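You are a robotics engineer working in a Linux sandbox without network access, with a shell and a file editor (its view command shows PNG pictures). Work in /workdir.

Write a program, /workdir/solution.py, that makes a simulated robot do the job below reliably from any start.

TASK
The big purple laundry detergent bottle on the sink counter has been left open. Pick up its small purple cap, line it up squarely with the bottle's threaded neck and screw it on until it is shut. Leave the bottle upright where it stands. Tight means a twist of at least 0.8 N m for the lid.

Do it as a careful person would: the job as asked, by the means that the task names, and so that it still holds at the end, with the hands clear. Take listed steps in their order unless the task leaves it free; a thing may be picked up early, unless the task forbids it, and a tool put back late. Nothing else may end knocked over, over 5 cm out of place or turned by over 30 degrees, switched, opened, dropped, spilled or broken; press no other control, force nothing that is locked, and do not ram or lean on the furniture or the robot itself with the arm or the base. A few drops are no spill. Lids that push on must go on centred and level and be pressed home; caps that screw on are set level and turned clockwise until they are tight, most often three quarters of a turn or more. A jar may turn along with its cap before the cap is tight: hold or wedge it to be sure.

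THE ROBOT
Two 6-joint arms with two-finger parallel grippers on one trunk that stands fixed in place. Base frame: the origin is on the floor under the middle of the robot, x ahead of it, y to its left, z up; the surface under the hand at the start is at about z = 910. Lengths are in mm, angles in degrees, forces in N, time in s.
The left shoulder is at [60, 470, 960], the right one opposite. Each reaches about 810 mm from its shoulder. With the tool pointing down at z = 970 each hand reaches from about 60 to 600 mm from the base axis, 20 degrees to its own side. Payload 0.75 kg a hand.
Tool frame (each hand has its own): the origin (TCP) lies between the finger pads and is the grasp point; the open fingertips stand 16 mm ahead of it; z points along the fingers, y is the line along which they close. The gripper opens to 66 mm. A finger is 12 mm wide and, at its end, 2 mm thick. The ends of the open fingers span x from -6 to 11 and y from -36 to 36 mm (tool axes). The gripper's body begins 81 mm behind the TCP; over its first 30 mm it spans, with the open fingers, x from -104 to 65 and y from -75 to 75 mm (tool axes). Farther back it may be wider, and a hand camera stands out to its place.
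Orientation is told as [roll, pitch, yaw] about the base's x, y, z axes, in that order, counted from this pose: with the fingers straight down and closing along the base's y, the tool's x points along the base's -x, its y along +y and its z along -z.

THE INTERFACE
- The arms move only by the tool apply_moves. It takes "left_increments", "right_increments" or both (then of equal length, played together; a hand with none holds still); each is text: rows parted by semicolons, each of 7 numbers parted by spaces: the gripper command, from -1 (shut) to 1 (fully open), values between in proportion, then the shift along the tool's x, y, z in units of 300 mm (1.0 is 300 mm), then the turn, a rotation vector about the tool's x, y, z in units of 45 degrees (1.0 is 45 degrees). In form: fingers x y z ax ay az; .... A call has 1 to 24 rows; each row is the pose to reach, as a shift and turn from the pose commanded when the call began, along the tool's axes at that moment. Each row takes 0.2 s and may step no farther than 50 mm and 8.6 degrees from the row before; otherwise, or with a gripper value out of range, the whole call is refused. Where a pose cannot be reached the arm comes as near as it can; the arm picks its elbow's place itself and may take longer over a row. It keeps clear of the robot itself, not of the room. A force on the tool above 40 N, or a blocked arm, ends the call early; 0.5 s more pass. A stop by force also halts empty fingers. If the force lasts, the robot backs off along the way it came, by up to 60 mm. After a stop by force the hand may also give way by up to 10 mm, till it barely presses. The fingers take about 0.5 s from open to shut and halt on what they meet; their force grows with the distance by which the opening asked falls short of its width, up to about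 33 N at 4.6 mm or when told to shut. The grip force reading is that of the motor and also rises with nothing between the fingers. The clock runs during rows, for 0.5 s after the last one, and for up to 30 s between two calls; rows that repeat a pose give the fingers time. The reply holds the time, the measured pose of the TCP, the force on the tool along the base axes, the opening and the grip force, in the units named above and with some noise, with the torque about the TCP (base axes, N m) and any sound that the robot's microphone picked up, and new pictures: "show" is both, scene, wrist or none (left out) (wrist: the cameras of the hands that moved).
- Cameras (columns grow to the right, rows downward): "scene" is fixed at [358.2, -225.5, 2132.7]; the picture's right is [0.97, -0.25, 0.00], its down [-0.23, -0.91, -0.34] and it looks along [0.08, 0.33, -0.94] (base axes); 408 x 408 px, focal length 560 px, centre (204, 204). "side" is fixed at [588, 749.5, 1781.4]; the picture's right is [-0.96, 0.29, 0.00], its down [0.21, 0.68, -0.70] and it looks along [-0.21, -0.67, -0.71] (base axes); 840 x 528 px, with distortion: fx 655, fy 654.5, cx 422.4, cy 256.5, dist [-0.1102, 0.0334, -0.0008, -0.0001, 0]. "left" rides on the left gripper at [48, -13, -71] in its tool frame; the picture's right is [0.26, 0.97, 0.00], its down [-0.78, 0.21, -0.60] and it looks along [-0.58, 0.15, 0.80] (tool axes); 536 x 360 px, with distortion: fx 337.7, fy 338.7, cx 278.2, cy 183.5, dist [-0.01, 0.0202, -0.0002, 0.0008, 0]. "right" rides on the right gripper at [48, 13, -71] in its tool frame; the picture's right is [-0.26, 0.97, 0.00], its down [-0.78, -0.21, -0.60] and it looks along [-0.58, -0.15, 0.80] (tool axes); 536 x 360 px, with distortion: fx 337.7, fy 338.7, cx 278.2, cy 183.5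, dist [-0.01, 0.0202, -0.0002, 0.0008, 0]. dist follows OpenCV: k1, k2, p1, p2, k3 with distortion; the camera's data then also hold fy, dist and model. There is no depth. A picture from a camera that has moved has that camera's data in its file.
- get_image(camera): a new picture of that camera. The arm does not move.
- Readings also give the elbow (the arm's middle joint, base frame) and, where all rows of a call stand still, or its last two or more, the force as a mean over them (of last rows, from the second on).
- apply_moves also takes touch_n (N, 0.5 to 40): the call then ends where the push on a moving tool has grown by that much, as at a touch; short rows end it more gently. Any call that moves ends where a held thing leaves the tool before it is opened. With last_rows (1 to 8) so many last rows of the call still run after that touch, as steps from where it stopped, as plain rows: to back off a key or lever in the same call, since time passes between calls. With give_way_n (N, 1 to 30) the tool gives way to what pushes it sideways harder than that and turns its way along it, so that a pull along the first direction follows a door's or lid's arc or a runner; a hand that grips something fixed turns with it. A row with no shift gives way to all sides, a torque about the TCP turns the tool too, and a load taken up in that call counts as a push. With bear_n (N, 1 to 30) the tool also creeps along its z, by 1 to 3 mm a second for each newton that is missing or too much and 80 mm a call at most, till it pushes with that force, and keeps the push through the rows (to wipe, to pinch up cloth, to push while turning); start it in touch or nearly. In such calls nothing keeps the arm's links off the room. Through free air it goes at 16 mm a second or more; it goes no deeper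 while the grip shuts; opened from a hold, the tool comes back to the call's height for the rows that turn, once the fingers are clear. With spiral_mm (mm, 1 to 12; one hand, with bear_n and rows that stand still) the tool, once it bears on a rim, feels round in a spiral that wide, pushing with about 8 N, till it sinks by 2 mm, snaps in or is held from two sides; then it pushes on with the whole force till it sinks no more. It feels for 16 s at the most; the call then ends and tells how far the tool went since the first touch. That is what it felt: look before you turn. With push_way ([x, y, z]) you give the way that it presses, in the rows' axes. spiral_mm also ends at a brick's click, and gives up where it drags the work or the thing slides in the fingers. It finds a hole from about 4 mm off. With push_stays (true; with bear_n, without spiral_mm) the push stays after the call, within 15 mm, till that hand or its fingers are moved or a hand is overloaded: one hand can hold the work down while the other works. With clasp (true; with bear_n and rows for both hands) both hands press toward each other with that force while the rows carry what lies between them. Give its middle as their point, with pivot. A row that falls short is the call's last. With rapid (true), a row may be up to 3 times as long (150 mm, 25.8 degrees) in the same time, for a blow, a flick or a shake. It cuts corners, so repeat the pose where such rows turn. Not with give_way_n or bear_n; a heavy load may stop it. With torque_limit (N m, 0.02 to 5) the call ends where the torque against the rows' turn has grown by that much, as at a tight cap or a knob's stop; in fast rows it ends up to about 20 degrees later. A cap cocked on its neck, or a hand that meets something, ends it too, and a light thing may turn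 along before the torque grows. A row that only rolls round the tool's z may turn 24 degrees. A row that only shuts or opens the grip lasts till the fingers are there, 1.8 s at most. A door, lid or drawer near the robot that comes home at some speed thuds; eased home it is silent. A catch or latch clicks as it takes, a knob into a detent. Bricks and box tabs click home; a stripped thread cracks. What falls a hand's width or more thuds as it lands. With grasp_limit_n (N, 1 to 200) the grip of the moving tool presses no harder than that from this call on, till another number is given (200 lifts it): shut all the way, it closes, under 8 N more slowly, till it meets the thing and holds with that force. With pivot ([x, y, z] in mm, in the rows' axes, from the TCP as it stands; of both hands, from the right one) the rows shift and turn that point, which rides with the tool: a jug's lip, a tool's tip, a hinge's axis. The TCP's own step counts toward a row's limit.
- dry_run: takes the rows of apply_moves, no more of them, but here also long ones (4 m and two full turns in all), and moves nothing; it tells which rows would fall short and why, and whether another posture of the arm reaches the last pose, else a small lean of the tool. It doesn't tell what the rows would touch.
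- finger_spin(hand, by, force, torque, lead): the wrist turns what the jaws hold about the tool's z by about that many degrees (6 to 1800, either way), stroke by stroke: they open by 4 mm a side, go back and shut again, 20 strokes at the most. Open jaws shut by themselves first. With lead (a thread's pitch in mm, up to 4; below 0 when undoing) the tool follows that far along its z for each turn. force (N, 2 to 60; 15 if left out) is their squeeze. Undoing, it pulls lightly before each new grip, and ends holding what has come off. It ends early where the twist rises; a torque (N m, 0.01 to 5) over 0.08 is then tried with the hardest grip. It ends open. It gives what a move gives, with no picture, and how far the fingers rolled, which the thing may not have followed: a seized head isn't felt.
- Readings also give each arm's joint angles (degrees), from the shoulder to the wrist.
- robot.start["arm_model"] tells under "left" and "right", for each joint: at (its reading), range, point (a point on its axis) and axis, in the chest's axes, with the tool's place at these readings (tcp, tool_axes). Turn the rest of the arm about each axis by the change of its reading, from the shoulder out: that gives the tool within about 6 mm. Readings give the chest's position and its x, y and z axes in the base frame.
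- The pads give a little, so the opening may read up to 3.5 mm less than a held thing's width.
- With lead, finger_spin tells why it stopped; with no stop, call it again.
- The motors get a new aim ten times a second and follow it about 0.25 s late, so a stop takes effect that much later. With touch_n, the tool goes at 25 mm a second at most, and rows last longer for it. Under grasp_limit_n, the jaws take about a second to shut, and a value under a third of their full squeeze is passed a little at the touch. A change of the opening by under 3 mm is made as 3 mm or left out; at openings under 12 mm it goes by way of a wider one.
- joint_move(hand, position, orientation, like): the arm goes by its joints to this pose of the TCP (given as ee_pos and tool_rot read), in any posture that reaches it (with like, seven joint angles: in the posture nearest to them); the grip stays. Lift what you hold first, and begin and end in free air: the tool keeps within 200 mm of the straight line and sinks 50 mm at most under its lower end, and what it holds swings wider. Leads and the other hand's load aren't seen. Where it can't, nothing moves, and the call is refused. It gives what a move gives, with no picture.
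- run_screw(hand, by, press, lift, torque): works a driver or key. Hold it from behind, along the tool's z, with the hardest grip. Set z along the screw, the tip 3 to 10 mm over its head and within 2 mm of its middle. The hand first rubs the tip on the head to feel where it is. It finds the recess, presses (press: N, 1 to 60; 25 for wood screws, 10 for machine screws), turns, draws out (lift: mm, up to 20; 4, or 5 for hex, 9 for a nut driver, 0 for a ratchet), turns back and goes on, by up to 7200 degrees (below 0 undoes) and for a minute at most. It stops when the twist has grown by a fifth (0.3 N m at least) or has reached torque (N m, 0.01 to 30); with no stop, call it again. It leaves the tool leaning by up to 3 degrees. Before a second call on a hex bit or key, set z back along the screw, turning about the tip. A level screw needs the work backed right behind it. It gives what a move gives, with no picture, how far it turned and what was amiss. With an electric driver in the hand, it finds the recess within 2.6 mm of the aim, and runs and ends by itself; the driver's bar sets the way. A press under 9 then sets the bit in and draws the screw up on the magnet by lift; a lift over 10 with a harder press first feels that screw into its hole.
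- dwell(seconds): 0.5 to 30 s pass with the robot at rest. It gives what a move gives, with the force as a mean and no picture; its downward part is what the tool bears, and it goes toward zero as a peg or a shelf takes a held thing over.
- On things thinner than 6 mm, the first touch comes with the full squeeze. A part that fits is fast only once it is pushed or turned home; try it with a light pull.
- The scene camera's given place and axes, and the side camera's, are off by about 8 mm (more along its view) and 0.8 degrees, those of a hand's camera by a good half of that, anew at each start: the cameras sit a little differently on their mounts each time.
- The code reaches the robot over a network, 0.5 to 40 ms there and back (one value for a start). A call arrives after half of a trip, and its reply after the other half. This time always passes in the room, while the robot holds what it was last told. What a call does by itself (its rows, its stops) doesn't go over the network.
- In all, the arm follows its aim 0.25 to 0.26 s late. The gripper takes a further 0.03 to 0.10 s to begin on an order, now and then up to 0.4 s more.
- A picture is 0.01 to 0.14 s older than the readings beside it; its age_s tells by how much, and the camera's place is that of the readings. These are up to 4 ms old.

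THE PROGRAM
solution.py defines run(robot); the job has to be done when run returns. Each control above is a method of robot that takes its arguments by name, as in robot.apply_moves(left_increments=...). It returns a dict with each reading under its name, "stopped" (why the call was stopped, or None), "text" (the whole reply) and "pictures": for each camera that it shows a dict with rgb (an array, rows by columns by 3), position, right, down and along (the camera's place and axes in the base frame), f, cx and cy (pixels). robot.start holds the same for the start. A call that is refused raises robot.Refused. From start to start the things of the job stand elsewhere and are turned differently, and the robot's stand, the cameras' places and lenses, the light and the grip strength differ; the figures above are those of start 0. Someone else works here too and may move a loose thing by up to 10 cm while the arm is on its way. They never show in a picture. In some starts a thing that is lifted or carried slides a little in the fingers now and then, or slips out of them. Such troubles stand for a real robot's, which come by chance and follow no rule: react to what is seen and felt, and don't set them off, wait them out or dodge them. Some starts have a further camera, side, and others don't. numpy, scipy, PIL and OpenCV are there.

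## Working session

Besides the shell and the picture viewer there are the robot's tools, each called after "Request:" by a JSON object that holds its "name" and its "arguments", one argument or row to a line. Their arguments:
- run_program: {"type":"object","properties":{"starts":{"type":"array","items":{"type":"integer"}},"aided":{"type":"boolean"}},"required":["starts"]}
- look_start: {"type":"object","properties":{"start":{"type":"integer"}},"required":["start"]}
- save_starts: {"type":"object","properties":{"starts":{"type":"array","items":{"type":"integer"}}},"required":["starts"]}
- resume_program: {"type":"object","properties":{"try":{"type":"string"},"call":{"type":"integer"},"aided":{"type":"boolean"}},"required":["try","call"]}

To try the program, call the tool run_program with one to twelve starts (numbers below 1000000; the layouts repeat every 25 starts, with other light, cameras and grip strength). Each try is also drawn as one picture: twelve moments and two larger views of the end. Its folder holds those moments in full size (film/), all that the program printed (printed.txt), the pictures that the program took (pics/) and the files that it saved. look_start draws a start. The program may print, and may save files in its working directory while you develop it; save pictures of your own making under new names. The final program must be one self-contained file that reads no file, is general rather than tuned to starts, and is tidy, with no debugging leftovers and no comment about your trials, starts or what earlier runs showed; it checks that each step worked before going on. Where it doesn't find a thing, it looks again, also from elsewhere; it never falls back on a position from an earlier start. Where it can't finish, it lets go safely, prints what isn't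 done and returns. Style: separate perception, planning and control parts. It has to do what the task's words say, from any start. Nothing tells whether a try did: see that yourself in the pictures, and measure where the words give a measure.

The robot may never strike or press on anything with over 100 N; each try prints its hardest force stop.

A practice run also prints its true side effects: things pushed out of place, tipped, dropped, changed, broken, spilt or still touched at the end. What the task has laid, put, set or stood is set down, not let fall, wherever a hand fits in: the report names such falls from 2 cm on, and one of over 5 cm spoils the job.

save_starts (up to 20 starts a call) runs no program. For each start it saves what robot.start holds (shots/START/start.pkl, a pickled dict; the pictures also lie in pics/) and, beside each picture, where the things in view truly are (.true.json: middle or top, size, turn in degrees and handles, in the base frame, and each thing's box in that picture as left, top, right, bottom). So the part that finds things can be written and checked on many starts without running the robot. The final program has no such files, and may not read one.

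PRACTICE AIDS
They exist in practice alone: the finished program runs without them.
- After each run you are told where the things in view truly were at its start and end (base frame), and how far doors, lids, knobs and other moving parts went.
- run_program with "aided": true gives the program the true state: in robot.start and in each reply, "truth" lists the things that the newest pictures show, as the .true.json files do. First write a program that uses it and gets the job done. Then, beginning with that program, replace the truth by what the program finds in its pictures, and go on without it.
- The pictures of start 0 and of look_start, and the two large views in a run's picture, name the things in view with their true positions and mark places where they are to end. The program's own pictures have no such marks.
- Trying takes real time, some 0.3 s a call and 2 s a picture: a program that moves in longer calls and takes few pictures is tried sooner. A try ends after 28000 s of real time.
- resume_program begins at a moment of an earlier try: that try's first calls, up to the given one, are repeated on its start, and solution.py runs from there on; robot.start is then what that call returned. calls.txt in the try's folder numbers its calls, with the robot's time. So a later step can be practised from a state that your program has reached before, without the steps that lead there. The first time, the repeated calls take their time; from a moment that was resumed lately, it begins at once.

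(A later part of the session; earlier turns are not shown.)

```bash
cd /workdir; cat dev/src/1_head.py dev/src/2_perception.py
```

```text
"""Screw the purple cap onto the open detergent bottle.

The right hand picks the cap up and passes it to the left hand, which sets it on the neck and turns it
stroke by stroke. The bottle slides easily, so for the tight twist the right hand holds it by its handle;
afterwards the bottle is put back as it stood. Lengths are in mm, angles in degrees.
"""
from dataclasses import dataclass, field

import cv2
import numpy as np
from scipy.ndimage import distance_transform_edt, map_coordinates
from scipy.spatial.transform import Rotation

COUNTER = 910.0
CAP_RADIUS, CAP_HEIGHT = 29.0, 40.0
NECK_RADIUS = 25.9
# Heights over the bottle's foot: the rim that shows, the top of the thread, the top of the seated cap.
RIM_HEIGHT, THREAD_TOP, SEATED_TOP = 252.0, 283.0, 289.0
BOTTLE_RADIUS, HANDLE_OFFSET, HANDLE_HEIGHT, HANDLE_RADIUS = 83.0, 66.5, 165.0, 11.0
# Outlines of round things as (depth under the top, radius).
CAP_RINGS = ((0.0, CAP_RADIUS - 1.5), (1.5, CAP_RADIUS), (CAP_HEIGHT, CAP_RADIUS))
SEATED_RINGS = CAP_RINGS[:2] + ((30.0, CAP_RADIUS),)
NECK_RINGS = ((0.0, NECK_RADIUS), (7.0, NECK_RADIUS))
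# Oval sections of the body as (height, middle, half length, half width, cut); x runs toward the handle.
BODY_SECTIONS = ((252, 0, 26, 26, 26), (244, 0, 26, 26, 26), (232, -1, 32, 30, 31), (224, -5, 40, 32, 32),
                 (212, -5, 57, 36, 24), (197, 0, 78, 43, 22), (187, 0, 82, 46, 22), (122, 0, 82, 46, 22),
                 (114, 0, 82, 46, 78), (102, 0, 82.5, 46, 83), (0, 0, 82.5, 46, 83))
HANDLE_LINE = ((28, 213), (52, 208), (64, 198), (HANDLE_OFFSET, 187), (HANDLE_OFFSET, 117))


# ---------------------------------------------------------------------------------------------- geometry

UP = np.array([0.0, 0.0, 1.0])
LEVEL = np.array([1.0, 1.0, 0.0])
FINGERS_DOWN = np.diag([-1.0, 1.0, -1.0])


def norm(v):
    return np.linalg.norm(v, axis=-1)


def unit(v):
    return v / norm(v)[..., None]


def wrap(angle):
    return (angle + 180) % 360 - 180


def turn(vector):
    """Rotation matrix of a rotation vector."""
    return Rotation.from_rotvec(vector, degrees=True).as_matrix()


def turn_vector(matrix):
    return Rotation.from_matrix(matrix).as_rotvec(degrees=True)


def direction(heading):
    return np.array([np.cos(np.radians(heading)), np.sin(np.radians(heading)), 0.0])


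def heading_of(v):
    return np.degrees(np.arctan2(v[1], v[0]))


def slant(heading, dip):
    """Tool axes with level jaws, the fingers along heading and dip degrees below the horizon."""
    return turn(UP * heading) @ turn([0.0, dip - 90.0, 0.0]) @ FINGERS_DOWN


def circle(centre, axis, radius, count=72):
    a = unit(np.cross(axis, [1.0, 0.0, 0.0] if abs(axis[0]) < 0.9 else [0.0, 1.0, 0.0]))
    t = np.linspace(0, 2 * np.pi, count, endpoint=False)[:, None]
    return centre + radius * (np.cos(t) * a + np.sin(t) * np.cross(axis, a))


@dataclass
class Cylinder:
    """A round thing: the middle of its top, its axis, and the share of its outline that was seen."""
    top: np.ndarray
    axis: np.ndarray = field(default_factory=UP.copy)
    seen: float = 0.0


@dataclass
class Bottle:
    """The middle of the bottle's foot, the heading of its handle, and how well its shape was matched."""
    foot: np.ndarray
    yaw: float = 0.0
    match: float = 0.0

    @property
    def handle(self):
        return self.foot + HANDLE_OFFSET * direction(self.yaw) + HANDLE_HEIGHT * UP


# -------------------------------------------------------------------------------------------- perception

class View:
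    """A picture with its lens, placed at origin; the rows of axes are right, down and along."""

    def __init__(self, picture):
        self.rgb = picture["rgb"]
        self.lens = np.array([[picture["f"], 0, picture["cx"]],
                              [0, picture.get("fy", picture["f"]), picture["cy"]], [0, 0, 1.0]])
        self.dist = np.array(picture.get("dist", np.zeros(5)), float)
        self.origin = np.array(picture["position"], float)
        self.axes = Rotation.from_matrix([picture["right"], picture["down"], picture["along"]]).as_matrix()
        r, g, b = cv2.GaussianBlur(self.rgb.astype(np.float32), (0, 0), 0.8).transpose(2, 0, 1)
        self.bright = np.maximum(np.maximum(r, g), b)
        self.foreign = g - 0.5 * b + 0.25 * r
        self.warmth = (np.minimum(r, 1.5 * g) - b - 2 * np.maximum(g - r, 0)) / (r + b + 1)
        self.purple = (b - g > 0.2 * b + 4) & (r - g > 0.06 * b) & (b > 0.85 * r)
        self.dark = (self.bright < 70) & ~self.purple

    def project(self, points):
        c = (np.asarray(points) - self.origin) @ self.axes.T
        n = c[..., :2] / np.maximum(c[..., 2:], 1.0)
        x, y = n[..., 0], n[..., 1]
        k1, k2, p1, p2, k3 = self.dist
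        s = np.minimum(x * x + y * y, 1.5)
        radial = 1 + s * (k1 + s * (k2 + s * k3))
        u = x * radial + 2 * p1 * x * y + p2 * (s + 2 * x * x)
        v = y * radial + p1 * (s + 2 * y * y) + 2 * p2 * x * y
        return np.stack([u, v], -1) * np.diag(self.lens)[:2] + self.lens[:2, 2]

    def rays(self, pixels):
        n = cv2.undistortPoints(np.asarray(pixels, float).reshape(-1, 1, 2), self.lens, self.dist)[:, 0]
        return unit(np.c_[n, np.ones(len(n))] @ self.axes)

    def inside(self, pixels, margin=3):
        return ((pixels >= margin) & (pixels <= np.array(self.rgb.shape[1::-1]) - 1 - margin)).all(-1)


def sample(image, pixels):
    return map_coordinates(image.astype(np.float32, copy=False), [pixels[..., 1], pixels[..., 0]],
                           order=1, mode="nearest")


def find_edges(image, pixels, normals, reach):
    """Place and height of the steepest rise of the image along each normal."""
    steps = np.arange(-reach - 1, reach + 1.01, 0.5)
    values = sample(image, pixels[:, None] + steps[:, None] * normals[:, None])
    rise, steps = values[:, 4:] - values[:, :-4], steps[2:-2]
    peak = rise.max(1, keepdims=True)
    near = abs(steps - steps[rise.argmax(1)][:, None]) <= 3
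    weight = np.clip(rise - 0.6 * peak, 0, None) * near + 1e-9
    return pixels + normals * ((weight * steps).sum(1) / weight.sum(1))[:, None], peak[:, 0]


def robust_step(jacobian, residual, scale, offset, spread):
    """Gauss-Newton step with soft outlier weights and a prior of the given spread."""
    weight = 1 / (1 + (residual / scale) ** 2) ** 2
    prior = 1 / np.asarray(spread, float) ** 2
    hessian = jacobian.T @ (jacobian * weight[:, None]) + np.diag(prior)
    return -np.linalg.solve(hessian, jacobian.T @ (weight * residual) + prior * offset), hessian


def finger_outline(side, gap):
    """Points on the edges of one fingertip (tool frame), and a point a little further along each edge."""
    y = side * gap / 2
    low, high = np.array([7.0, y, 16.4]), np.array([-2.55, y, 16.35])
    edges = [(low, high, np.linspace(0.3, 0.7, 8)),
             (low + [0.6, side, 0], np.array([13.6, y + side * 14.4, -14.0]), np.linspace(0.1, 0.8, 12)),
             (high, np.array([-7.5, y, -14.0]), np.linspace(0.1, 0.8, 12))]
    return [np.vstack([a + (t[:, None] + d) * (b - a) for a, b, t in edges]) for d in (0.0, 0.01)]


def fit_mount(view, origin, axes, gap):
    """True place and axes of a hand camera in the tool frame, from the outlines of the open fingers."""
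    outlines = [finger_outline(side, gap) for side in (-1, 1)]
    points, ahead = (np.vstack(part) for part in zip(*outlines))
    middles = np.c_[np.full(len(points), 3.0), np.sign(points[:, 1]) * gap / 2, np.zeros(len(points))]

    def edges_at(x):
        view.origin, view.axes = origin + x[:3], axes @ turn(x[3:]).T
        pixels = view.project(points)
        normals = unit(view.project(ahead) - pixels)[:, ::-1] * [1, -1]
        return pixels, normals * np.sign(((pixels - view.project(middles)) * normals).sum(1))[:, None]

    soft = np.minimum(cv2.GaussianBlur(view.bright, (0, 0), 2), 130)
    normals = edges_at(np.zeros(6))[1]
    shifts = np.mgrid[-14:15:1.5, -12:13:1.5, -14:15:1.5].reshape(3, -1).T
    pixels = view.project(points - shifts[:, None])
    contrast = (sample(soft, pixels + 4 * normals) - sample(soft, pixels - 4 * normals)).mean(1)
    x = np.r_[shifts[contrast.argmax()], 0.0, 0.0, 0.0]
    for reach in (8, 8, 6, 4, 4, 3, 3):
        pixels, normals = edges_at(x)
        found, rise = find_edges(view.bright, pixels, normals, reach)
        residual = ((pixels - found) * normals).sum(1)
        jacobian = np.array([((edges_at(x + d)[0] - pixels) * normals).sum(1) / 0.01 for d in np.eye(6) * 0.01]).T
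        use = (rise > 10) & view.inside(found)
        x = x + robust_step(jacobian[use], residual[use], reach / 2, x, [4] * 3 + [0.15] * 3)[0]
    edges_at(x)
    return view.origin, view.axes, np.mean(use & (abs(residual) < 1.5))


def level_correction(view, spread=3.0):
    """Turn that brings the room's straight edges in the picture onto the base axes, and its covariance."""
    found = cv2.createLineSegmentDetector().detect(cv2.cvtColor(view.rgb, cv2.COLOR_RGB2GRAY))[0]
    ends = np.zeros((0, 2, 2)) if found is None else found.reshape(-1, 2, 2)
    near = cv2.dilate((view.purple | (cv2.medianBlur(view.rgb.max(2), 9) < 60)).astype(np.uint8), np.ones((7, 7)))
    length = norm(ends[:, 0] - ends[:, 1])
    keep = (length > 14) & (sample(near, ends.mean(1)) < 0.5)
    if keep.sum() < 4:
        return np.zeros(3), np.eye(3) * spread ** 2
    a, b, length = view.rays(ends[keep, 0]), view.rays(ends[keep, 1]), length[keep]
    planes, middles, rows = unit(np.cross(a, b)), unit(a + b), np.arange(len(a))
    trust = np.sqrt(np.minimum(length, 60) ** 1.5 / 300) / 0.5
    x = np.zeros(3)
    for scale in (6, 4, 3, 2, 1.5, 1, 1, 0.8, 0.8, 0.8):
        normals = planes @ turn(x).T
        lever = np.sqrt(np.clip(1 - (middles @ turn(x).T) ** 2, 0.05, 1))
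        axis = abs(normals / lever).argmin(1)
        gain = trust / lever[rows, axis]
        step, hessian = robust_step(np.cross(normals, np.eye(3)[axis]) * gain[:, None],
                                    np.degrees(normals[rows, axis]) * gain, scale * trust, x, [spread] * 3)
        x = x + step
    return x, np.linalg.inv(hessian)


def ring_points(top, axis, rings):
    return np.vstack([circle(top - depth * axis, axis, radius) for depth, radius in rings])


def outline_of(corners, rings, count=120):
    """Weights that turn a round thing's projected corners into even points on its outline, and the normals.

    The lower edge belongs to the outline only for the loose cap.
    """
    a = cv2.convexHull(corners.astype(np.float32), returnPoints=False)[:, 0]
    b = np.roll(a, -1)
    if rings is not CAP_RINGS:
        keep = np.minimum(a, b) < len(corners) - len(corners) // len(rings)
        a, b = a[keep], b[keep]
    length = norm(corners[b] - corners[a])
    along = np.linspace(0, length.sum(), count + 2)[1:-1]
    edge = np.searchsorted(np.cumsum(length), along)
    share = (np.cumsum(length)[edge] - along) / length[edge]
    weights = np.zeros((count, len(corners)))
    weights[np.arange(count), a[edge]], weights[np.arange(count), b[edge]] = share, 1 - share
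    normals = unit(corners[b[edge]] - corners[a[edge]])[:, ::-1] * [1, -1]
    outward = np.sign(((weights @ corners - corners.mean(0)) * normals).sum(1))
    return weights, normals * outward[:, None]


def search_cylinder(view, guess, rings, span):
    """The place within span of the guess where the outline best parts purple from the rest."""
    corners = view.project(ring_points(guess.top, guess.axis, rings))
    weights, normals = outline_of(corners, rings, 60)
    middle, distance = view.project(guess.top), norm(guess.top - view.origin)
    per_mm = view.lens[0, 0] / distance
    steps = np.arange(-span, span + 0.1, 1.5) * per_mm
    shifts = np.stack(np.meshgrid(steps, steps), -1).reshape(-1, 2)
    band = max(1.5, 1.8 * per_mm) * normals
    best = -np.inf, guess.top
    for farther in np.linspace(-1, 1, 7) * min(span, 0.25 * distance):
        pixels = middle + (weights @ corners - middle) * distance / (distance + farther) + shifts[:, None]
        contrast = (sample(view.purple, pixels - band) - sample(view.purple, pixels + band)) * view.inside(pixels)
        score = contrast.mean(1) - 0.05 * np.hypot(norm(shifts) / per_mm, farther) / span
        if score.max() > best[0]:
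            best = score.max(), view.origin + (distance + farther) * view.rays(middle + shifts[score.argmax()])[0]
    return Cylinder(best[1], guess.axis)


def fit_cylinder(view, guess, rings, tilt_spread=0.01, spread=20.0):
    """Fit a purple round thing's outline to the picture's edges, from a close guess."""
    def corners_at(x):
        return view.project(ring_points(guess.top + x[:3], unit(guess.axis + np.r_[np.radians(x[3:]), 0]), rings))

    x = np.zeros(5)
    per_mm = view.lens[0, 0] / norm(guess.top - view.origin)
    for reach in np.geomspace(max(3 * per_mm, 3), 3, 6).tolist() + [3, 3]:
        weights, normals = outline_of(corners_at(x), rings)
        pixels = weights @ corners_at(x)
        found, rise = find_edges(view.foreign, pixels, normals, reach)
        within = np.maximum(*(sample(view.purple, found - depth * normals) for depth in (3, 2.5 * per_mm)))
        use = view.inside(found, 4) & (rise > 12) & (within > 0.5) & (sample(view.purple, found + 4 * normals) < 0.5)
        if use.sum() < 10:
            return Cylinder(guess.top, guess.axis)
        residual = ((pixels - found) * normals).sum(1)[use]
        jacobian = np.array([((weights @ corners_at(x + d) - pixels) * normals).sum(1)[use] / 0.01
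                             for d in np.eye(5) * 0.01]).T
        x = x + robust_step(jacobian, residual, reach / 2, x, [spread] * 3 + [tilt_spread] * 2)[0]
    return Cylinder(guess.top + x[:3], unit(guess.axis + np.r_[np.radians(x[3:]), 0]),
                    np.sum(abs(residual) < 1.5) / len(pixels))


def locate_cylinder(view, guess, rings, span, tilt_spread=0.01):
    if (guess.top - view.origin) @ view.axes[2] < 40:
        return Cylinder(guess.top, guess.axis)
    return fit_cylinder(view, search_cylinder(view, guess, rings, span), rings, tilt_spread)


def bottle_parts():
    """The bottle as convex clouds of points; the last one is the seated cap."""
    t = np.linspace(0, 2 * np.pi, 24, endpoint=False)
    body = [np.c_[np.minimum(middle + length * np.cos(t), cut), width * np.sin(t), np.full(24, height)]
            for height, middle, length, width, cut in BODY_SECTIONS]
    ball = np.vstack([circle(np.zeros(3), axis, HANDLE_RADIUS, 8) for axis in np.eye(3)])
    handle = [ball + [x, 0, z] for x, z in HANDLE_LINE]
    cap = [circle(UP * (SEATED_TOP - depth), UP, CAP_RADIUS, 24) for depth in (0, CAP_HEIGHT)]
    return np.array([np.vstack(pair) for chain in (body, handle, cap) for pair in zip(chain, chain[1:])])


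BOTTLE_PARTS = bottle_parts()


def silhouette(view, foot, yaw, capped=False):
    parts = (BOTTLE_PARTS if capped else BOTTLE_PARTS[:-1]) @ turn(UP * yaw).T + foot
    mask = np.zeros(view.purple.shape, np.uint8)
    for pixels in np.round(np.clip(view.project(parts), -2000, 2000) * 8).astype(np.int32):
        cv2.fillConvexPoly(mask, cv2.convexHull(pixels), 1, cv2.LINE_8, 3)
    return mask


def climb(score, x, steps):
    """Walk uphill by the given steps, either way; gives the score and the place."""
    best, better = score(x), True
    while better:
        better = False
        for step in np.vstack([steps, -steps]):
            value = score(x + step)
            if value > best:
                best, x, better = value, x + step, True
    return best, x


def fit_bottle(views, foot, yaws, capped=False):
    """The yaw whose silhouette best covers the purple in all views, and the place seen in the first.

    Each view may see the bottle at a place of its own. What the dark arms hide counts for nothing.
    """
    scores, feet = np.zeros((len(views), len(yaws))), np.zeros((len(views), len(yaws), 3))
    for k, view in enumerate(views):
        weight = np.where(view.purple, 1.0, np.where(view.dark, 0.0, -0.6)).astype(np.float32)
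        ahead = heading_of(foot - view.origin)
        steps = np.array([direction(ahead + 90), 2 * direction(ahead), UP])
        steps = steps[:2] if view.origin[2] > COUNTER + 600 else steps
        area, x = max(1, silhouette(view, foot, 0.0, capped).sum()), foot
        for i, yaw in enumerate(yaws):
            for size in (8, 4, 2, 1) if i == 0 else (2, 1):
                scores[k, i], x = climb(lambda p: weight[silhouette(view, p, yaw, capped) > 0].sum() / area,
                                        x, size * steps)
            feet[k, i] = x
    best = scores.sum(0).argmax()
    covered = silhouette(views[0], feet[0, best], yaws[best], capped) > 0
    match = (covered & views[0].purple).sum() / max(1, (covered & ~views[0].dark).sum())
    return Bottle(feet[0, best], wrap(yaws[best]), match)


def purple_patches(view, mask, height):
    """Area and place of each patch of the mask if it lay at that height, the largest first."""
    mask = cv2.morphologyEx(mask.astype(np.uint8), cv2.MORPH_OPEN, np.ones((3, 3)))
    stats, middles = cv2.connectedComponentsWithStats(mask)[2:]
    patches = []
    for area, middle in zip(stats[1:, cv2.CC_STAT_AREA], middles[1:]):
        ray = view.rays(middle)[0]
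        if ray[2] < -0.1:
            distance = (height - view.origin[2]) / ray[2]
            patches.append((area * (distance / view.lens[0, 0]) ** 2, view.origin + distance * ray))
    return sorted(patches, key=lambda patch: -patch[0])


def find_bottle(view):
    """The open bottle anywhere in the picture, or None."""
    patches = purple_patches(view, view.purple, COUNTER + 150)
    if not patches or patches[0][0] < 4000:
        return None
    bottle = fit_bottle([view], patches[0][1] - 150 * UP, np.arange(0, 360, 15))
    return bottle if bottle.match > 0.4 else None


def find_cap(view, bottle, guesses=()):
    """The cap standing on the counter, anywhere in the picture or near one of the guesses, or None."""
    taken = cv2.dilate(silhouette(view, bottle.foot, bottle.yaw), np.ones((5, 5))) > 0
    places = [place + UP * CAP_HEIGHT / 2 for mask in (view.purple, view.purple & ~taken)
              for area, place in purple_patches(view, mask, COUNTER + CAP_HEIGHT / 2) if 900 < area < 7000]
    best = Cylinder(np.zeros(3))
    for place in [*guesses, *places[:6]]:
        cap = locate_cylinder(view, Cylinder(place), CAP_RINGS, 25)
        if cap.seen > best.seen:
            best = cap
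        if best.seen > 0.7:
            break
    if best.seen < 0.35:
        return None
    sight = best.top - view.origin
    if norm(sight) > 400:
        best.top = view.origin + sight * (COUNTER + CAP_HEIGHT - view.origin[2]) / sight[2]
    return best


def clutter_around(view, bottle):
    """Points on the counter round the bottle, relative to it, where something other than bare wood is seen.

    What the bottle or a white cupboard hides is taken to be like the nearest point in sight.
    """
    offsets = np.stack(np.meshgrid(*[np.arange(-150.0, 151, 5)] * 2, [0.0]), -1)[:, :, 0]
    pixels = view.project(bottle.foot + offsets)
    taken = cv2.dilate(silhouette(view, bottle.foot, bottle.yaw) | view.purple, np.ones((9, 9)))
    hidden = (sample(taken, pixels) > 0) | ~view.inside(pixels)
    if hidden.all():
        return np.zeros((0, 3))
    warmth, bright = sample(view.warmth, pixels), sample(view.bright, pixels)
    bare = warmth >= 0.6 * np.percentile(warmth[~hidden], 75)
    hidden |= ~bare & (bright > 0.95 * np.median(bright[bare]))
    nearest = distance_transform_edt(hidden, return_distances=False, return_indices=True)
    return offsets[~bare[tuple(nearest)]]
```

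```bash
cd /workdir; cat dev/src/3_planning.py dev/src/4_arm.py
```

```text
# ---------------------------------------------------------------------------------------------- planning

class Linkage:
    """Kinematics of one arm. A planar arm keeps its forearm unrolled, so its hand heads away from the shoulder."""
    ELBOW, ROLL, LEAST_BEND = 2, 3, 21.0

    def __init__(self, start, hand, planar):
        model, chest = start["arm_model"][hand], np.array(start["chest position"])
        self.joints = [i for i, axis in enumerate(model["axis"]) if np.any(axis)]
        self.planar = planar
        self.zero = np.array(model["at"])[self.joints]
        self.points = np.array(model["point"])[self.joints] + chest
        self.axes = unit(np.array(model["axis"])[self.joints])
        self.tcp = np.array(model["tcp"]) + chest
        self.tool = Rotation.from_matrix(np.transpose(model["tool_axes"])).as_matrix()
        self.shoulder = self.points[1]
        self.hand = norm(self.tcp - self.points[4])
        length = norm(self.points[2] - self.points[1]) + norm(self.points[4] - self.points[2])
        self.reach = length * np.cos(np.radians(self.LEAST_BEND / 2))

    def forward(self, angles):
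        """The tool's position and axes, and their rates per degree of each joint."""
        rotation, shift, axes, points = np.eye(3), np.zeros(3), [], []
        for axis, point, step in zip(self.axes, self.points, turn(self.axes * (angles - self.zero)[:, None])):
            axes.append(rotation @ axis)
            points.append(rotation @ point + shift)
            rotation, shift = rotation @ step, shift + rotation @ (point - step @ point)
        position = rotation @ self.tcp + shift
        rates = np.c_[np.radians(np.cross(axes, position - np.array(points))), axes].T
        return position, rotation @ self.tool, rates

    def inverse(self, position, axes, seed, offsets=0.0, exact=False):
        """Joint readings near the seed that give this pose when the joints are off by offsets."""
        angles = np.array(seed, float)
        for _ in range(30):
            p, r, rates = self.forward(angles + offsets)
            miss = np.r_[position - p, turn_vector(axes @ r.T)]
            if self.planar and not exact:
                angles[self.ROLL], rates[:, self.ROLL], rates[5], miss[5] = 0, 0, 0, 0
            step = np.linalg.solve(rates.T @ rates + 0.01 * np.eye(6), rates.T @ miss)
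            if not exact and angles[self.ELBOW] + step[self.ELBOW] < self.LEAST_BEND:
                bend = self.LEAST_BEND - angles[self.ELBOW]
                miss, rates[:, self.ELBOW] = miss - bend * rates[:, self.ELBOW], 0
                rates[3:], miss[3:] = 10 * rates[3:], 10 * miss[3:]
                step = np.linalg.solve(rates.T @ rates + 0.01 * np.eye(6), rates.T @ miss)
                step[self.ELBOW] = bend
            angles += step / max(1, abs(step).max() / 10)
            if abs(step).max() < 0.005:
                break
        return angles

    def heading(self, point):
        return heading_of(point - self.shoulder)

    def distance(self, point):
        return norm((point - self.shoulder) * LEVEL)

    def slack(self, position, axes):
        """How far the wrist is from the end of its reach."""
        return self.reach - norm(position - self.hand * axes[:, 2] - self.shoulder)

    def facing(self, point, dip, back=0.0):
        """The pose that heads from the shoulder to the point and stays back short of it."""
        return point - back * direction(self.heading(point)), slant(self.heading(point), dip)


def rest_pose(links, swing=0.0):
    """Over the counter's front, clear of everything and facing the wall."""
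    position = links.shoulder * [0, 0.85, 0] + [400.0, 0.0, COUNTER + 320]
    return position, slant(links.heading(position) + swing, 35)


def watch_pose(links, foot):
    """From here the right hand's camera has the whole bottle between and under the fingers."""
    aside = 30 * direction(links.heading(foot) + 90)
    return links.facing(foot + aside + UP * 215, 44, 260)


def screwing_dip(links, foot):
    """The farther the bottle, the flatter the hand has to lie."""
    return np.interp(links.distance(foot), [500, 670], [28, 15])


def widest_swing(links, position, dip):
    """How far the hand can swing to either side about the cap."""
    heading = links.heading(position)
    return next((s for s in range(35, 15, -1) if links.slack(position, slant(heading + s, dip)) > 8), 15)


def holding_dip(links, handle):
    """Hand and forearm nearly in line are stiffest against a sideways push."""
    return np.interp(links.distance(handle), [620, 760], [10, 0])


def turning_shift(links, foot, clutter, farthest=45):
    """The short shift after which the bottle turns freely and its handle comes within the arm's reach."""
    shifts = np.stack(np.meshgrid(*[np.arange(-farthest, farthest + 1, 3.0)] * 2, [0.0]), -1).reshape(-1, 3)
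    shifts = shifts[norm(shifts) <= farthest]
    touched = np.clip(BOTTLE_RADIUS + 15 - norm(clutter - shifts[:, None]), 0, None).sum(1)
    beyond = np.clip(links.distance(foot + shifts) - HANDLE_OFFSET - 765, 0, None)
    return shifts[np.argmin(np.sqrt(touched) + 0.2 * beyond ** 2 + 0.1 * norm(shifts))]


def handle_angle(links, bottle):
    """How far the bottle has to turn clockwise for its handle to face the arm."""
    return wrap(bottle.yaw - links.heading(bottle.foot) - 180)


# ----------------------------------------------------------------------------------------------- control

class Trouble(Exception):
    """A step did not work."""


def nominal_mount(picture, position, axes):
    """A hand camera's given place and axes in the tool frame."""
    view = View(picture)
    return axes.T @ (view.origin - position), view.axes @ axes


class Arm:
    """One arm, driven by its joints.

    The joints truly stand a little off their readings; these offsets are learnt from the room's straight edges
    in the hand's pictures. They also stick short of their command; that lag is learnt for either way.
    """
    DEAD_BAND = np.array([0.04, 0.05, 0.07, 0.2, 0.12, 0.2])

    def __init__(self, robot, readings, hand, planar=False):
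        self.robot, self.readings, self.hand = robot, readings, hand
        self.links = Linkage(robot.start, hand, planar)
        self.mount = nominal_mount(robot.start["pictures"][hand], *self.read_pose())
        self.offsets, self.doubt = np.zeros(9), np.diag([1.5] * 6 + [0.5] * 3) ** 2
        self.lag = np.array([[-0.1, -1.8, -0.7, -0.3, -0.6, -0.2], [0.1, 0.45, 0.4, 0.3, 0.2, 0.2]])
        self.rising = np.ones(6, int)
        self.grip = 1.0
        self.goal = self.aim = self.angles()

    def reading(self, name):
        return np.array(self.readings[f"{self.hand}_{name}"], float)

    def read_pose(self):
        axes = Rotation.from_euler("xyz", self.reading("tool_rot"), degrees=True).as_matrix() @ FINGERS_DOWN
        return self.reading("ee_pos"), axes

    def angles(self):
        """The joint angles, refined by the finer reading of the tool's pose."""
        return self.links.inverse(*self.read_pose(), self.reading("joint angles")[self.links.joints], exact=True)

    def pose(self, angles=None):
        """Where the tool truly is, or would be at these joint readings."""
        position, axes, _ = self.links.forward((self.angles() if angles is None else angles) + self.offsets[:6])
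        return position, axes @ turn(self.offsets[6:])

    def gap(self):
        return float(self.reading("finger_gap"))

    def holds_cap(self):
        return 2 * CAP_RADIUS - 8 < self.gap() < 2 * CAP_RADIUS + 2

    def sync(self):
        """Make the present pose the commanded one."""
        self.goal = self.aim = self.angles()
        try:
            self.readings.update(self.robot.joint_move(hand=self.hand, position=self.reading("ee_pos").tolist(),
                                                       orientation=self.reading("tool_rot").tolist()))
        except self.robot.Refused:
            pass

    def command(self, aims, **options):
        """Send joint commands as rows; tells whether they all ran."""
        rows = []
        for a, b in zip([self.aim, *aims], aims):
            (p, r, _), (q, s, _) = self.links.forward(a), self.links.forward(b)
            count = 1 + int(max(norm(q - p) / 40, norm(turn_vector(s @ r.T)) / 7))
            rows += [a + (b - a) * k / count for k in range(1, count + 1)]
        for first in range(0, len(rows), 24):
            origin, axes, _ = self.links.forward(self.aim)
            part = rows[first:first + 24]
            numbers = [[self.grip, *((p - origin) @ axes / 300), *(turn_vector(axes.T @ r) / 45)]
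                       for p, r, _ in map(self.links.forward, part)]
            text = "; ".join(" ".join(f"{v:.5f}" for v in row) for row in numbers)
            reply = self.robot.apply_moves(**{self.hand + "_increments": text}, **options)
            self.readings.update(reply)
            self.aim = part[-1]
            if reply["stopped"]:
                self.goal = self.aim = self.angles()
                return False
            if "out of reach" in reply["text"]:
                self.sync()
                return False
        return True

    def _lag_scale(self, angles):
        """The shoulder sticks the more, the farther out the wrist is."""
        position, axes, _ = self.links.forward(angles)
        return np.array([1, self.links.distance(position - self.links.hand * axes[:, 2]) / 450, 1, 1, 1, 1])

    def drive(self, path, loaded=False, hold=2):
        """Run through joint readings. Unless the hand is loaded, learn the lags from where the joints stop."""
        last = self.goal if loaded else self.angles()
        aims, asked, each = [], np.zeros(6, bool), np.arange(6)
        for angles in path:
            moved = abs(angles - last) > self.DEAD_BAND
            self.rising = np.where(moved, angles > last, self.rising)
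            last, asked = np.where(moved, angles, last), asked | moved
            aims.append(np.where(asked, angles + self.lag[self.rising, each] * self._lag_scale(angles), self.aim))
        self.goal = path[-1]
        if not self.command(aims + aims[-1:] * hold):
            return False
        if not loaded:
            lag = np.clip((self.aim - self.angles()) / self._lag_scale(self.goal), -3.5, 3.5)
            self.lag[self.rising[asked], each[asked]] = lag[asked]
        return True

    def follow(self, poses, **options):
        path = [self.goal]
        for position, axes in poses:
            path.append(self.links.inverse(position, axes @ turn(self.offsets[6:]).T, path[-1], self.offsets[:6]))
        return self.drive(path[1:], **options)

    def move(self, position, axes=None, step=22.0, **options):
        """Go in a straight line, by step a row."""
        start, start_axes = self.pose(self.goal)
        change = np.zeros(3) if axes is None else turn_vector(axes @ start_axes.T)
        count = 1 + int(max(norm(position - start) / step, norm(change) / 5))
        return self.follow([(start + (position - start) * s, turn(change * s) @ start_axes)
                            for s in np.arange(1, count + 1) / count], **options)

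    def go(self, position, axes=None, step=22.0, within=1.5):
        """Move through free air and close in on the pose."""
        for _ in range(3):
            if self.move(position, axes, step):
                break
        for _ in range(4):
            if norm(self.pose(self.goal)[0] - self.pose()[0]) < within:
                break
            self.drive([self.goal])
        if norm(position - self.pose()[0]) > within + 15:
            raise Trouble(f"the {self.hand} hand did not get to its place")

    def relax(self):
        """Stop pushing: ask for the pose that the hand is in."""
        self.goal = self.angles()
        self.command([self.goal + self.lag.mean(0) * self._lag_scale(self.goal)] * 2)

    def set_grip(self, grip):
        self.grip = grip
        for _ in range(2):
            if self.command([self.aim]):
                break

    def _picture(self):
        self.command([self.aim], show="wrist")
        return View(self.readings["pictures"][self.hand])

    def _place(self, view):
        position, axes = self.pose()
        view.origin, view.axes = position + axes @ self.mount[0], self.mount[1] @ axes.T
        return view

    def look(self):
        """A picture from the hand's camera; the room's edges in it refine the joint offsets."""
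        view = self._place(self._picture())
        correction, noise = level_correction(view)
        _, axes, rates = self.links.forward(self.angles() + self.offsets[:6])
        rates = np.c_[rates[3:], axes]
        self.doubt = self.doubt + np.eye(9) * 0.05 ** 2
        inverse = np.linalg.inv(rates @ self.doubt @ rates.T + noise)
        if np.trace(noise) < 1 and correction @ inverse @ correction < 40:
            gain = self.doubt @ rates.T @ inverse
            self.offsets, self.doubt = self.offsets + gain @ correction, self.doubt - gain @ rates @ self.doubt
        return self._place(view)

    def calibrate(self):
        """Find how the camera sits on the hand; tells whether the fingers showed well enough."""
        *mount, seen = fit_mount(self._picture(), *self.mount, self.gap())
        if seen > 0.6:
            self.mount = mount
        return seen > 0.6
```

```bash
cd /workdir; cat dev/src/5_job.py
```

```text
class Job:
    PASSING_PLACE = np.array([410.0, -70.0, COUNTER + 325])
    PICK_DIP, PICK_DEPTH, PASS_DEPTH, TURN_DEPTH = 50.0, 5.0, 26.0, 16.0
    STAND_OFF = 55.0
    HANDLE_WINDOW = (-18.0, 28.0)
    TIGHT = 1.15

    def __init__(self, robot):
        self.robot = robot
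        readings = dict(robot.start)
        self.left = Arm(robot, readings, "left")
        self.right = Arm(robot, readings, "right", planar=True)
        self.bottle = self.cap = self.held = self.clutter = None
        self.dip = self.home = self.home_yaw = self.stand = None

    # Looking

    def fixed_view(self, camera="scene"):
        return View(self.robot.get_image(camera=camera)["pictures"][camera])

    def views_of_counter(self):
        for camera in ("scene", "side"):
            if camera in self.robot.start["pictures"]:
                yield self.fixed_view(camera)
        for heading in (35, 15, 55):
            position = self.right.links.shoulder + 380 * direction(heading) + 300 * UP
            self.right.go(position, slant(heading, 65), within=8)
            yield self.right.look()

    def survey(self):
        """Find the bottle and the cap."""
        self.bottle = self.cap = None
        for view in self.views_of_counter():
            if not self.bottle:
                self.bottle = find_bottle(view)
                self.clutter = self.bottle and clutter_around(view, self.bottle)
            self.cap = self.bottle and find_cap(view, self.bottle)
            if self.cap:
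                return
        raise Trouble("the cap is not to be seen" if self.bottle else "the bottle is not to be seen")

    def see_bottle(self, yaws, capped):
        """Measure the bottle's place and yaw from the right hand and from above."""
        for _ in range(3):
            aimed_at = self.bottle.foot
            self.right.go(*watch_pose(self.right.links, aimed_at), within=10)
            views = [self.right.look(), self.fixed_view()]
            bottle = fit_bottle(views, aimed_at, yaws, capped)
            if bottle.match < 0.6:
                self.bottle = find_bottle(views[1]) or self.bottle
                continue
            self.bottle = fit_bottle(views, bottle.foot, bottle.yaw + np.arange(-6, 7, 2), capped)
            if norm((bottle.foot - aimed_at) * LEVEL) < 55:
                return
        raise Trouble("the bottle is not to be seen")

    def see_held_cap(self, view):
        """Measure how the cap sits in the left hand."""
        position, axes = self.left.pose()
        guess = Cylinder(position + axes @ self.held.top, axes @ self.held.axis)
        cap = locate_cylinder(view, guess, CAP_RINGS, 10, tilt_spread=5)
        if not self.left.holds_cap() or cap.seen < 0.3:
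            raise Trouble("the cap has left the hand")
        self.held = Cylinder(axes.T @ (cap.top - position), axes.T @ cap.axis)

    def see_seated_cap(self):
        for span in (20, 45):
            cap = locate_cylinder(self.left.look(), self.cap, SEATED_RINGS, span)
            if cap.seen > 0.4:
                self.cap = cap
                return
        raise Trouble("the cap is not to be seen on the bottle")

    def held_top(self):
        position, axes = self.left.pose()
        return position + axes @ self.held.top

    # Bringing the cap to the bottle

    def prepare(self):
        """Measure the hands' cameras and joints."""
        for arm in (self.left, self.right):
            arm.sync()
            for dip in (35, 45, 25):
                arm.go(*arm.links.facing(rest_pose(arm.links)[0], dip), within=8)
                if arm.calibrate():
                    break
            else:
                raise Trouble(f"the {arm.hand} camera does not show the fingers")
            arm.look()
        for swing in (28, -32, 0):
            self.left.go(*rest_pose(self.left.links, swing), within=8)
            self.left.look()

    def pick_cap(self):
        right = self.right
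        stations = ((100, 100, 65, 8), (45, 25, self.PICK_DIP, 3), (15, 8, self.PICK_DIP, 1.5))
        for back, rise, dip, within in stations:
            for _ in range(3):
                aimed_at = self.cap.top
                right.go(*right.links.facing(aimed_at + rise * UP, dip, back), within=within)
                self.cap = find_cap(right.look(), self.bottle, [aimed_at])
                if not self.cap:
                    raise Trouble("the cap is no longer where it was")
                if norm(self.cap.top - aimed_at) < 0.4 * back + 6:
                    break
                right.go(right.pose()[0] * LEVEL + UP * (COUNTER + 140), within=10)
        right.go(*right.links.facing(self.cap.top - self.PICK_DEPTH * UP, self.PICK_DIP), step=5)
        right.set_grip(-1)
        right.move(*right.links.facing(self.cap.top + 50 * UP, self.PICK_DIP, 15), step=10)
        if not right.holds_cap():
            raise Trouble("the cap was not picked up")

    def pass_cap(self):
        """Pass the cap from the right hand to the left, which takes it lower down and flatter."""
        left, right, place = self.left, self.right, self.PASSING_PLACE
        self.dip = screwing_dip(left.links, self.bottle.foot)
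        left.go(*left.links.facing(place, self.dip + 8, 120), within=8)
        outward = min(right.links.distance(place), right.links.distance(self.bottle.foot) - 170)
        below = right.links.shoulder * LEVEL + outward * direction(right.links.heading(self.cap.top))
        for position in (below + UP * (COUNTER + 160), below + UP * place[2], place - self.PICK_DEPTH * UP):
            right.go(*right.links.facing(position, self.PICK_DIP), within=8)
            if not right.holds_cap():
                raise Trouble("the cap has left the hand")
        right.look()
        cap = Cylinder(right.pose()[0] + self.PICK_DEPTH * UP)
        for back, tip, span in ((60, 4, 35), (26, 0, 10), (0, 0, 8)):
            cap = locate_cylinder(left.look(), cap, CAP_RINGS, span, tilt_spread=3)
            if cap.seen < 0.3 or not right.holds_cap():
                raise Trouble("the cap is not to be seen in the right hand")
            left.go(*left.links.facing(cap.top - self.PASS_DEPTH * cap.axis, self.dip + tip, back), step=8)
        position, axes = left.pose()
        self.held = Cylinder(axes.T @ (cap.top - position), axes.T @ cap.axis)
        left.set_grip(-1)
        if not left.holds_cap():
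            raise Trouble("the left hand missed the cap")
        right.set_grip(1)
        position, axes = right.pose()
        right.move(position - 35 * axes[:, 2], step=8)
        right.go(*right.links.facing(position + 25 * UP, self.PICK_DIP, 130), within=10)
        left.go(*left.links.facing(place + 20 * UP, 32, 140), within=10)

    def holding(self, top, dip=None):
        """The left hand's pose that has the cap's top here: with the cap upright, or at the given dip."""
        axes = slant(self.left.links.heading(top), dip or self.dip)
        if dip is None:
            axes = turn(np.degrees(np.cross(axes @ self.held.axis, UP))) @ axes
        return top - axes @ self.held.top, axes

    def find_neck(self):
        """Look at the neck under the held cap; gives the place of the cap's top when it rests on the thread."""
        left, lift = self.left, UP * (THREAD_TOP - RIM_HEIGHT + CAP_HEIGHT)
        neck = Cylinder(self.bottle.foot * LEVEL + UP * (COUNTER + RIM_HEIGHT))
        for back, rise, dip, span in ((135, 25, 36, 40), (70, 5, 32, 12)):
            top = left.links.facing(neck.top + lift + rise * UP, dip, back)[0]
            left.go(*self.holding(top, dip), within=5)
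            view = left.look()
            self.see_held_cap(view)
            neck = locate_cylinder(view, neck, NECK_RINGS, span)
            if neck.seen < 0.5:
                raise Trouble("the neck is not to be seen")
        return neck.top + lift

    def line_up(self, touch):
        """Bring the cap over the neck; the right hand's camera tells what the left one cannot: how far out it is."""
        left = self.left
        left.go(*self.holding(touch + 12 * UP - 45 * direction(left.links.heading(touch))), within=5)
        for _ in range(3):
            left.go(*self.holding(touch + 7 * UP), step=10, within=0.8)
            self.see_held_cap(left.look())
            view, top = self.right.look(), self.held_top()
            neck = locate_cylinder(view, Cylinder(self.bottle.foot + RIM_HEIGHT * UP), NECK_RINGS, 15)
            guess = neck.top + top - touch + UP * (THREAD_TOP - RIM_HEIGHT + CAP_HEIGHT)
            cap = locate_cylinder(view, Cylinder(guess), CAP_RINGS, 10)
            if min(neck.seen, cap.seen) < 0.3:
                break
            sight = heading_of(neck.top - view.origin)
            across, out = direction(sight + 90), direction(left.links.heading(touch))
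            aside = np.radians(wrap(heading_of(cap.top - view.origin) - sight)) * norm(neck.top - view.origin)
            touch = touch + out * ((top - touch) @ across - aside) / (out @ across)
            if norm((top - touch) * LEVEL) < 0.8:
                break
        return touch

    def slip_on(self, touch):
        """Lower the cap; if it stands on the neck's edge, circle lightly until it sinks. Tells whether it is seated."""
        left = self.left
        left.move(*self.holding(touch - 9 * UP), step=2, loaded=True)
        for radius in (1.5, 3.0, 4.5):
            if self.held_top()[2] < touch[2] - 5:
                break
            left.follow([self.holding(p) for p in circle(touch - 9 * UP, UP, radius, 16)], loaded=True)
        if self.held_top()[2] < touch[2] - 5:
            seat = self.held_top() * LEVEL + UP * (touch[2] - THREAD_TOP - CAP_HEIGHT + SEATED_TOP)
            left.move(*self.holding(seat - 6 * UP), step=3, loaded=True)
            return self.held_top()[2] < seat[2] + 4
        return False

    def seat_cap(self):
        self.see_bottle(np.arange(0, 360, 10), capped=False)
        self.home_yaw = self.bottle.yaw
        for _ in range(4):
            touch = self.find_neck()
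            self.home = touch if self.home is None else self.home
            if self.slip_on(self.line_up(touch)):
                return
            self.left.go(*self.holding(touch + 25 * UP), step=8, within=5)
        raise Trouble("the cap did not go over the neck")

    # Turning the seated cap

    def at_cap(self, heading, back=0.0):
        return (self.cap.top - self.TURN_DEPTH * UP - back * direction(heading),
                slant(heading, self.dip + 6 * back / self.STAND_OFF))

    def hand_heading(self):
        return heading_of(self.left.pose(self.left.goal)[1][:, 1]) - 90

    def swing_to(self, heading):
        """Swing the open hand round the cap, well clear of it."""
        now = self.hand_heading()
        headings = np.linspace(now, now + wrap(heading - now), 2 + int(abs(wrap(heading - now)) / 4))[1:]
        self.left.follow([self.at_cap(h, self.STAND_OFF) for h in headings])

    def take_cap(self, heading):
        left = self.left
        self.swing_to(heading)
        for _ in range(3):
            self.see_seated_cap()
            left.go(*self.at_cap(heading, 30), step=12)
            left.go(*self.at_cap(heading), step=8, within=2)
            position, axes = left.pose()
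            self.held = Cylinder(axes.T @ (self.cap.top - position) * [1, 0, 1], axes.T @ UP)
            left.set_grip(-1)
            if left.holds_cap():
                return
            self.leave_cap()
        raise Trouble("the cap could not be gripped")

    def leave_cap(self):
        left = self.left
        left.relax()
        left.set_grip(1)
        self.cap, heading = Cylinder(self.held_top()), self.hand_heading()
        left.move(left.pose()[0] - 28 * direction(heading), step=7)
        left.move(*self.at_cap(heading, self.STAND_OFF), step=12)

    def twist(self, angle, toward=None):
        """Turn the gripped cap about its upright axis, anticlockwise by angle, and lead it toward a place."""
        position, axes = self.left.pose(self.left.goal)
        top = position + axes @ self.held.top
        shift = np.zeros(3) if toward is None else (toward - top) * LEVEL
        count = 1 + int(max(abs(angle) / 2.5, norm(shift) / 3))
        turns = [(s, turn(UP * angle * s) @ axes) for s in np.arange(1, count + 1) / count]
        return self.left.follow([(top + shift * s - r @ self.held.top, r) for s, r in turns], loaded=True)

    def slide_to(self, place):
        """Slide the bottle by its gripped cap."""
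        for _ in range(4):
            miss = (place - self.held_top()) * LEVEL
            if norm(miss) < 3:
                break
            self.left.move(self.left.pose(self.left.goal)[0] + miss, step=4, loaded=True)

    def swing_limit(self):
        return widest_swing(self.left.links, self.cap.top - self.TURN_DEPTH * UP, self.dip)

    def stroke(self, angle):
        """One stroke of at most this angle, after which the bottle is measured again."""
        angle = np.clip(angle, -2 * self.swing_limit(), 2 * self.swing_limit())
        self.take_cap(self.left.links.heading(self.cap.top) - angle / 2)
        self.twist(angle, self.stand)
        self.slide_to(self.stand)
        self.leave_cap()
        self.see_bottle(self.bottle.yaw + np.arange(min(angle, 0) - 18, max(angle, 0) + 19, 6), capped=True)

    def start_thread(self):
        """Give the seated cap its first turn, and slide the bottle to where it can be turned and held."""
        self.cap = Cylinder(self.held_top())
        self.stand = self.home + turning_shift(self.right.links, self.bottle.foot, self.clutter)
        self.twist(5 - self.swing_limit())
        self.slide_to(self.stand)
        self.leave_cap()
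        self.see_bottle(self.bottle.yaw + np.arange(-48, 25, 6), capped=True)

    def present_handle(self):
        """Screw on until the bottle, which turns along once the cap is snug, offers its handle to the right hand."""
        for _ in range(20):
            angle = handle_angle(self.right.links, self.bottle)
            if self.HANDLE_WINDOW[0] < angle < self.HANDLE_WINDOW[1]:
                return
            self.stroke(-((angle - 5) % 360))
        raise Trouble("the handle did not come round")

    def hold_handle(self):
        right = self.right
        dip = holding_dip(right.links, self.bottle.handle)
        for _ in range(3):
            right.set_grip(1)
            right.go(*right.links.facing(self.bottle.handle, dip, 110), within=5)
            seen = fit_bottle([right.look()], self.bottle.foot, [self.bottle.yaw], capped=True)
            handle = seen.handle if seen.match > 0.7 else self.bottle.handle
            right.set_grip(0.64)
            right.go(*right.links.facing(handle, dip, 35), within=2)
            right.go(*right.links.facing(handle, dip), step=7, within=3)
            right.set_grip(-1)
            if 2 * HANDLE_RADIUS - 8 < right.gap() < 2 * HANDLE_RADIUS + 5:
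                return
            self.leave_handle()
            self.see_bottle(self.bottle.yaw + np.arange(-30, 31, 6), capped=True)
        raise Trouble("the handle could not be gripped")

    def leave_handle(self):
        right = self.right
        right.relax()
        right.set_grip(0.64)
        position, axes = right.pose()
        right.move(position - 45 * axes[:, 2], step=8)
        right.move(position - 110 * axes[:, 2])
        right.set_grip(1)

    def tighten(self):
        """Turn in small steps until the twist, less the arm's own friction, is enough; the right hand leans against it."""
        left, right = self.left, self.right
        facing = left.links.heading(self.cap.top)
        headings = np.arange(facing + 15, facing - self.swing_limit() - 1, -4)
        self.swing_to(headings[0])
        friction = []
        for heading in headings[1:]:
            self.swing_to(heading)
            friction.append(left.reading("torque")[2])
        friction = np.convolve(np.pad(friction, 1, "edge"), np.ones(3) / 3, "valid")
        for _ in range(10):
            self.take_cap(headings[0])
            right.relax()
            rest, lean, twist = right.angles()[0], 0.0, 0.0
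            for idle in friction:
                if not self.twist(-4):
                    break
                twist = left.reading("torque")[2] - idle
                if twist > self.TIGHT:
                    break
                push = np.clip(2 * (rest - right.angles()[0]), -0.8, 0.8)
                if abs(push) > 0.2 and abs(lean + push) < 4.5:
                    lean += push
                    right.command([right.aim + np.eye(6)[0] * push * s for s in (0.5, 1, 1)])
            left.relax()
            right.relax()
            self.leave_cap()
            if twist > self.TIGHT:
                return
        raise Trouble("the cap did not get tight")

    def put_back(self):
        """Turn the bottle as it stood, by its tight cap, and slide it back."""
        self.see_bottle(self.bottle.yaw + np.arange(-48, 25, 6), capped=True)
        for _ in range(8):
            angle = wrap(self.home_yaw - self.bottle.yaw)
            if abs(angle) > 8:
                self.stroke(angle)
            elif norm((self.cap.top - self.home) * LEVEL) > 8:
                self.stand = self.home
                self.stroke(angle)
            else:
                return
        raise Trouble("the bottle is not back in its place")

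    def withdraw(self):
        for arm in (self.left, self.right):
            position, axes = arm.pose()
            arm.move(position - 50 * unit(axes[:, 2] * LEVEL) + UP * max(0, COUNTER + 320 - position[2]))
            arm.go(*rest_pose(arm.links), within=20)

    def do(self):
        self.survey()
        self.prepare()
        self.pick_cap()
        self.pass_cap()
        self.seat_cap()
        self.start_thread()
        self.present_handle()
        self.hold_handle()
        self.tighten()
        self.leave_handle()
        self.put_back()
        self.withdraw()


def run(robot):
    Job(robot).do()
```

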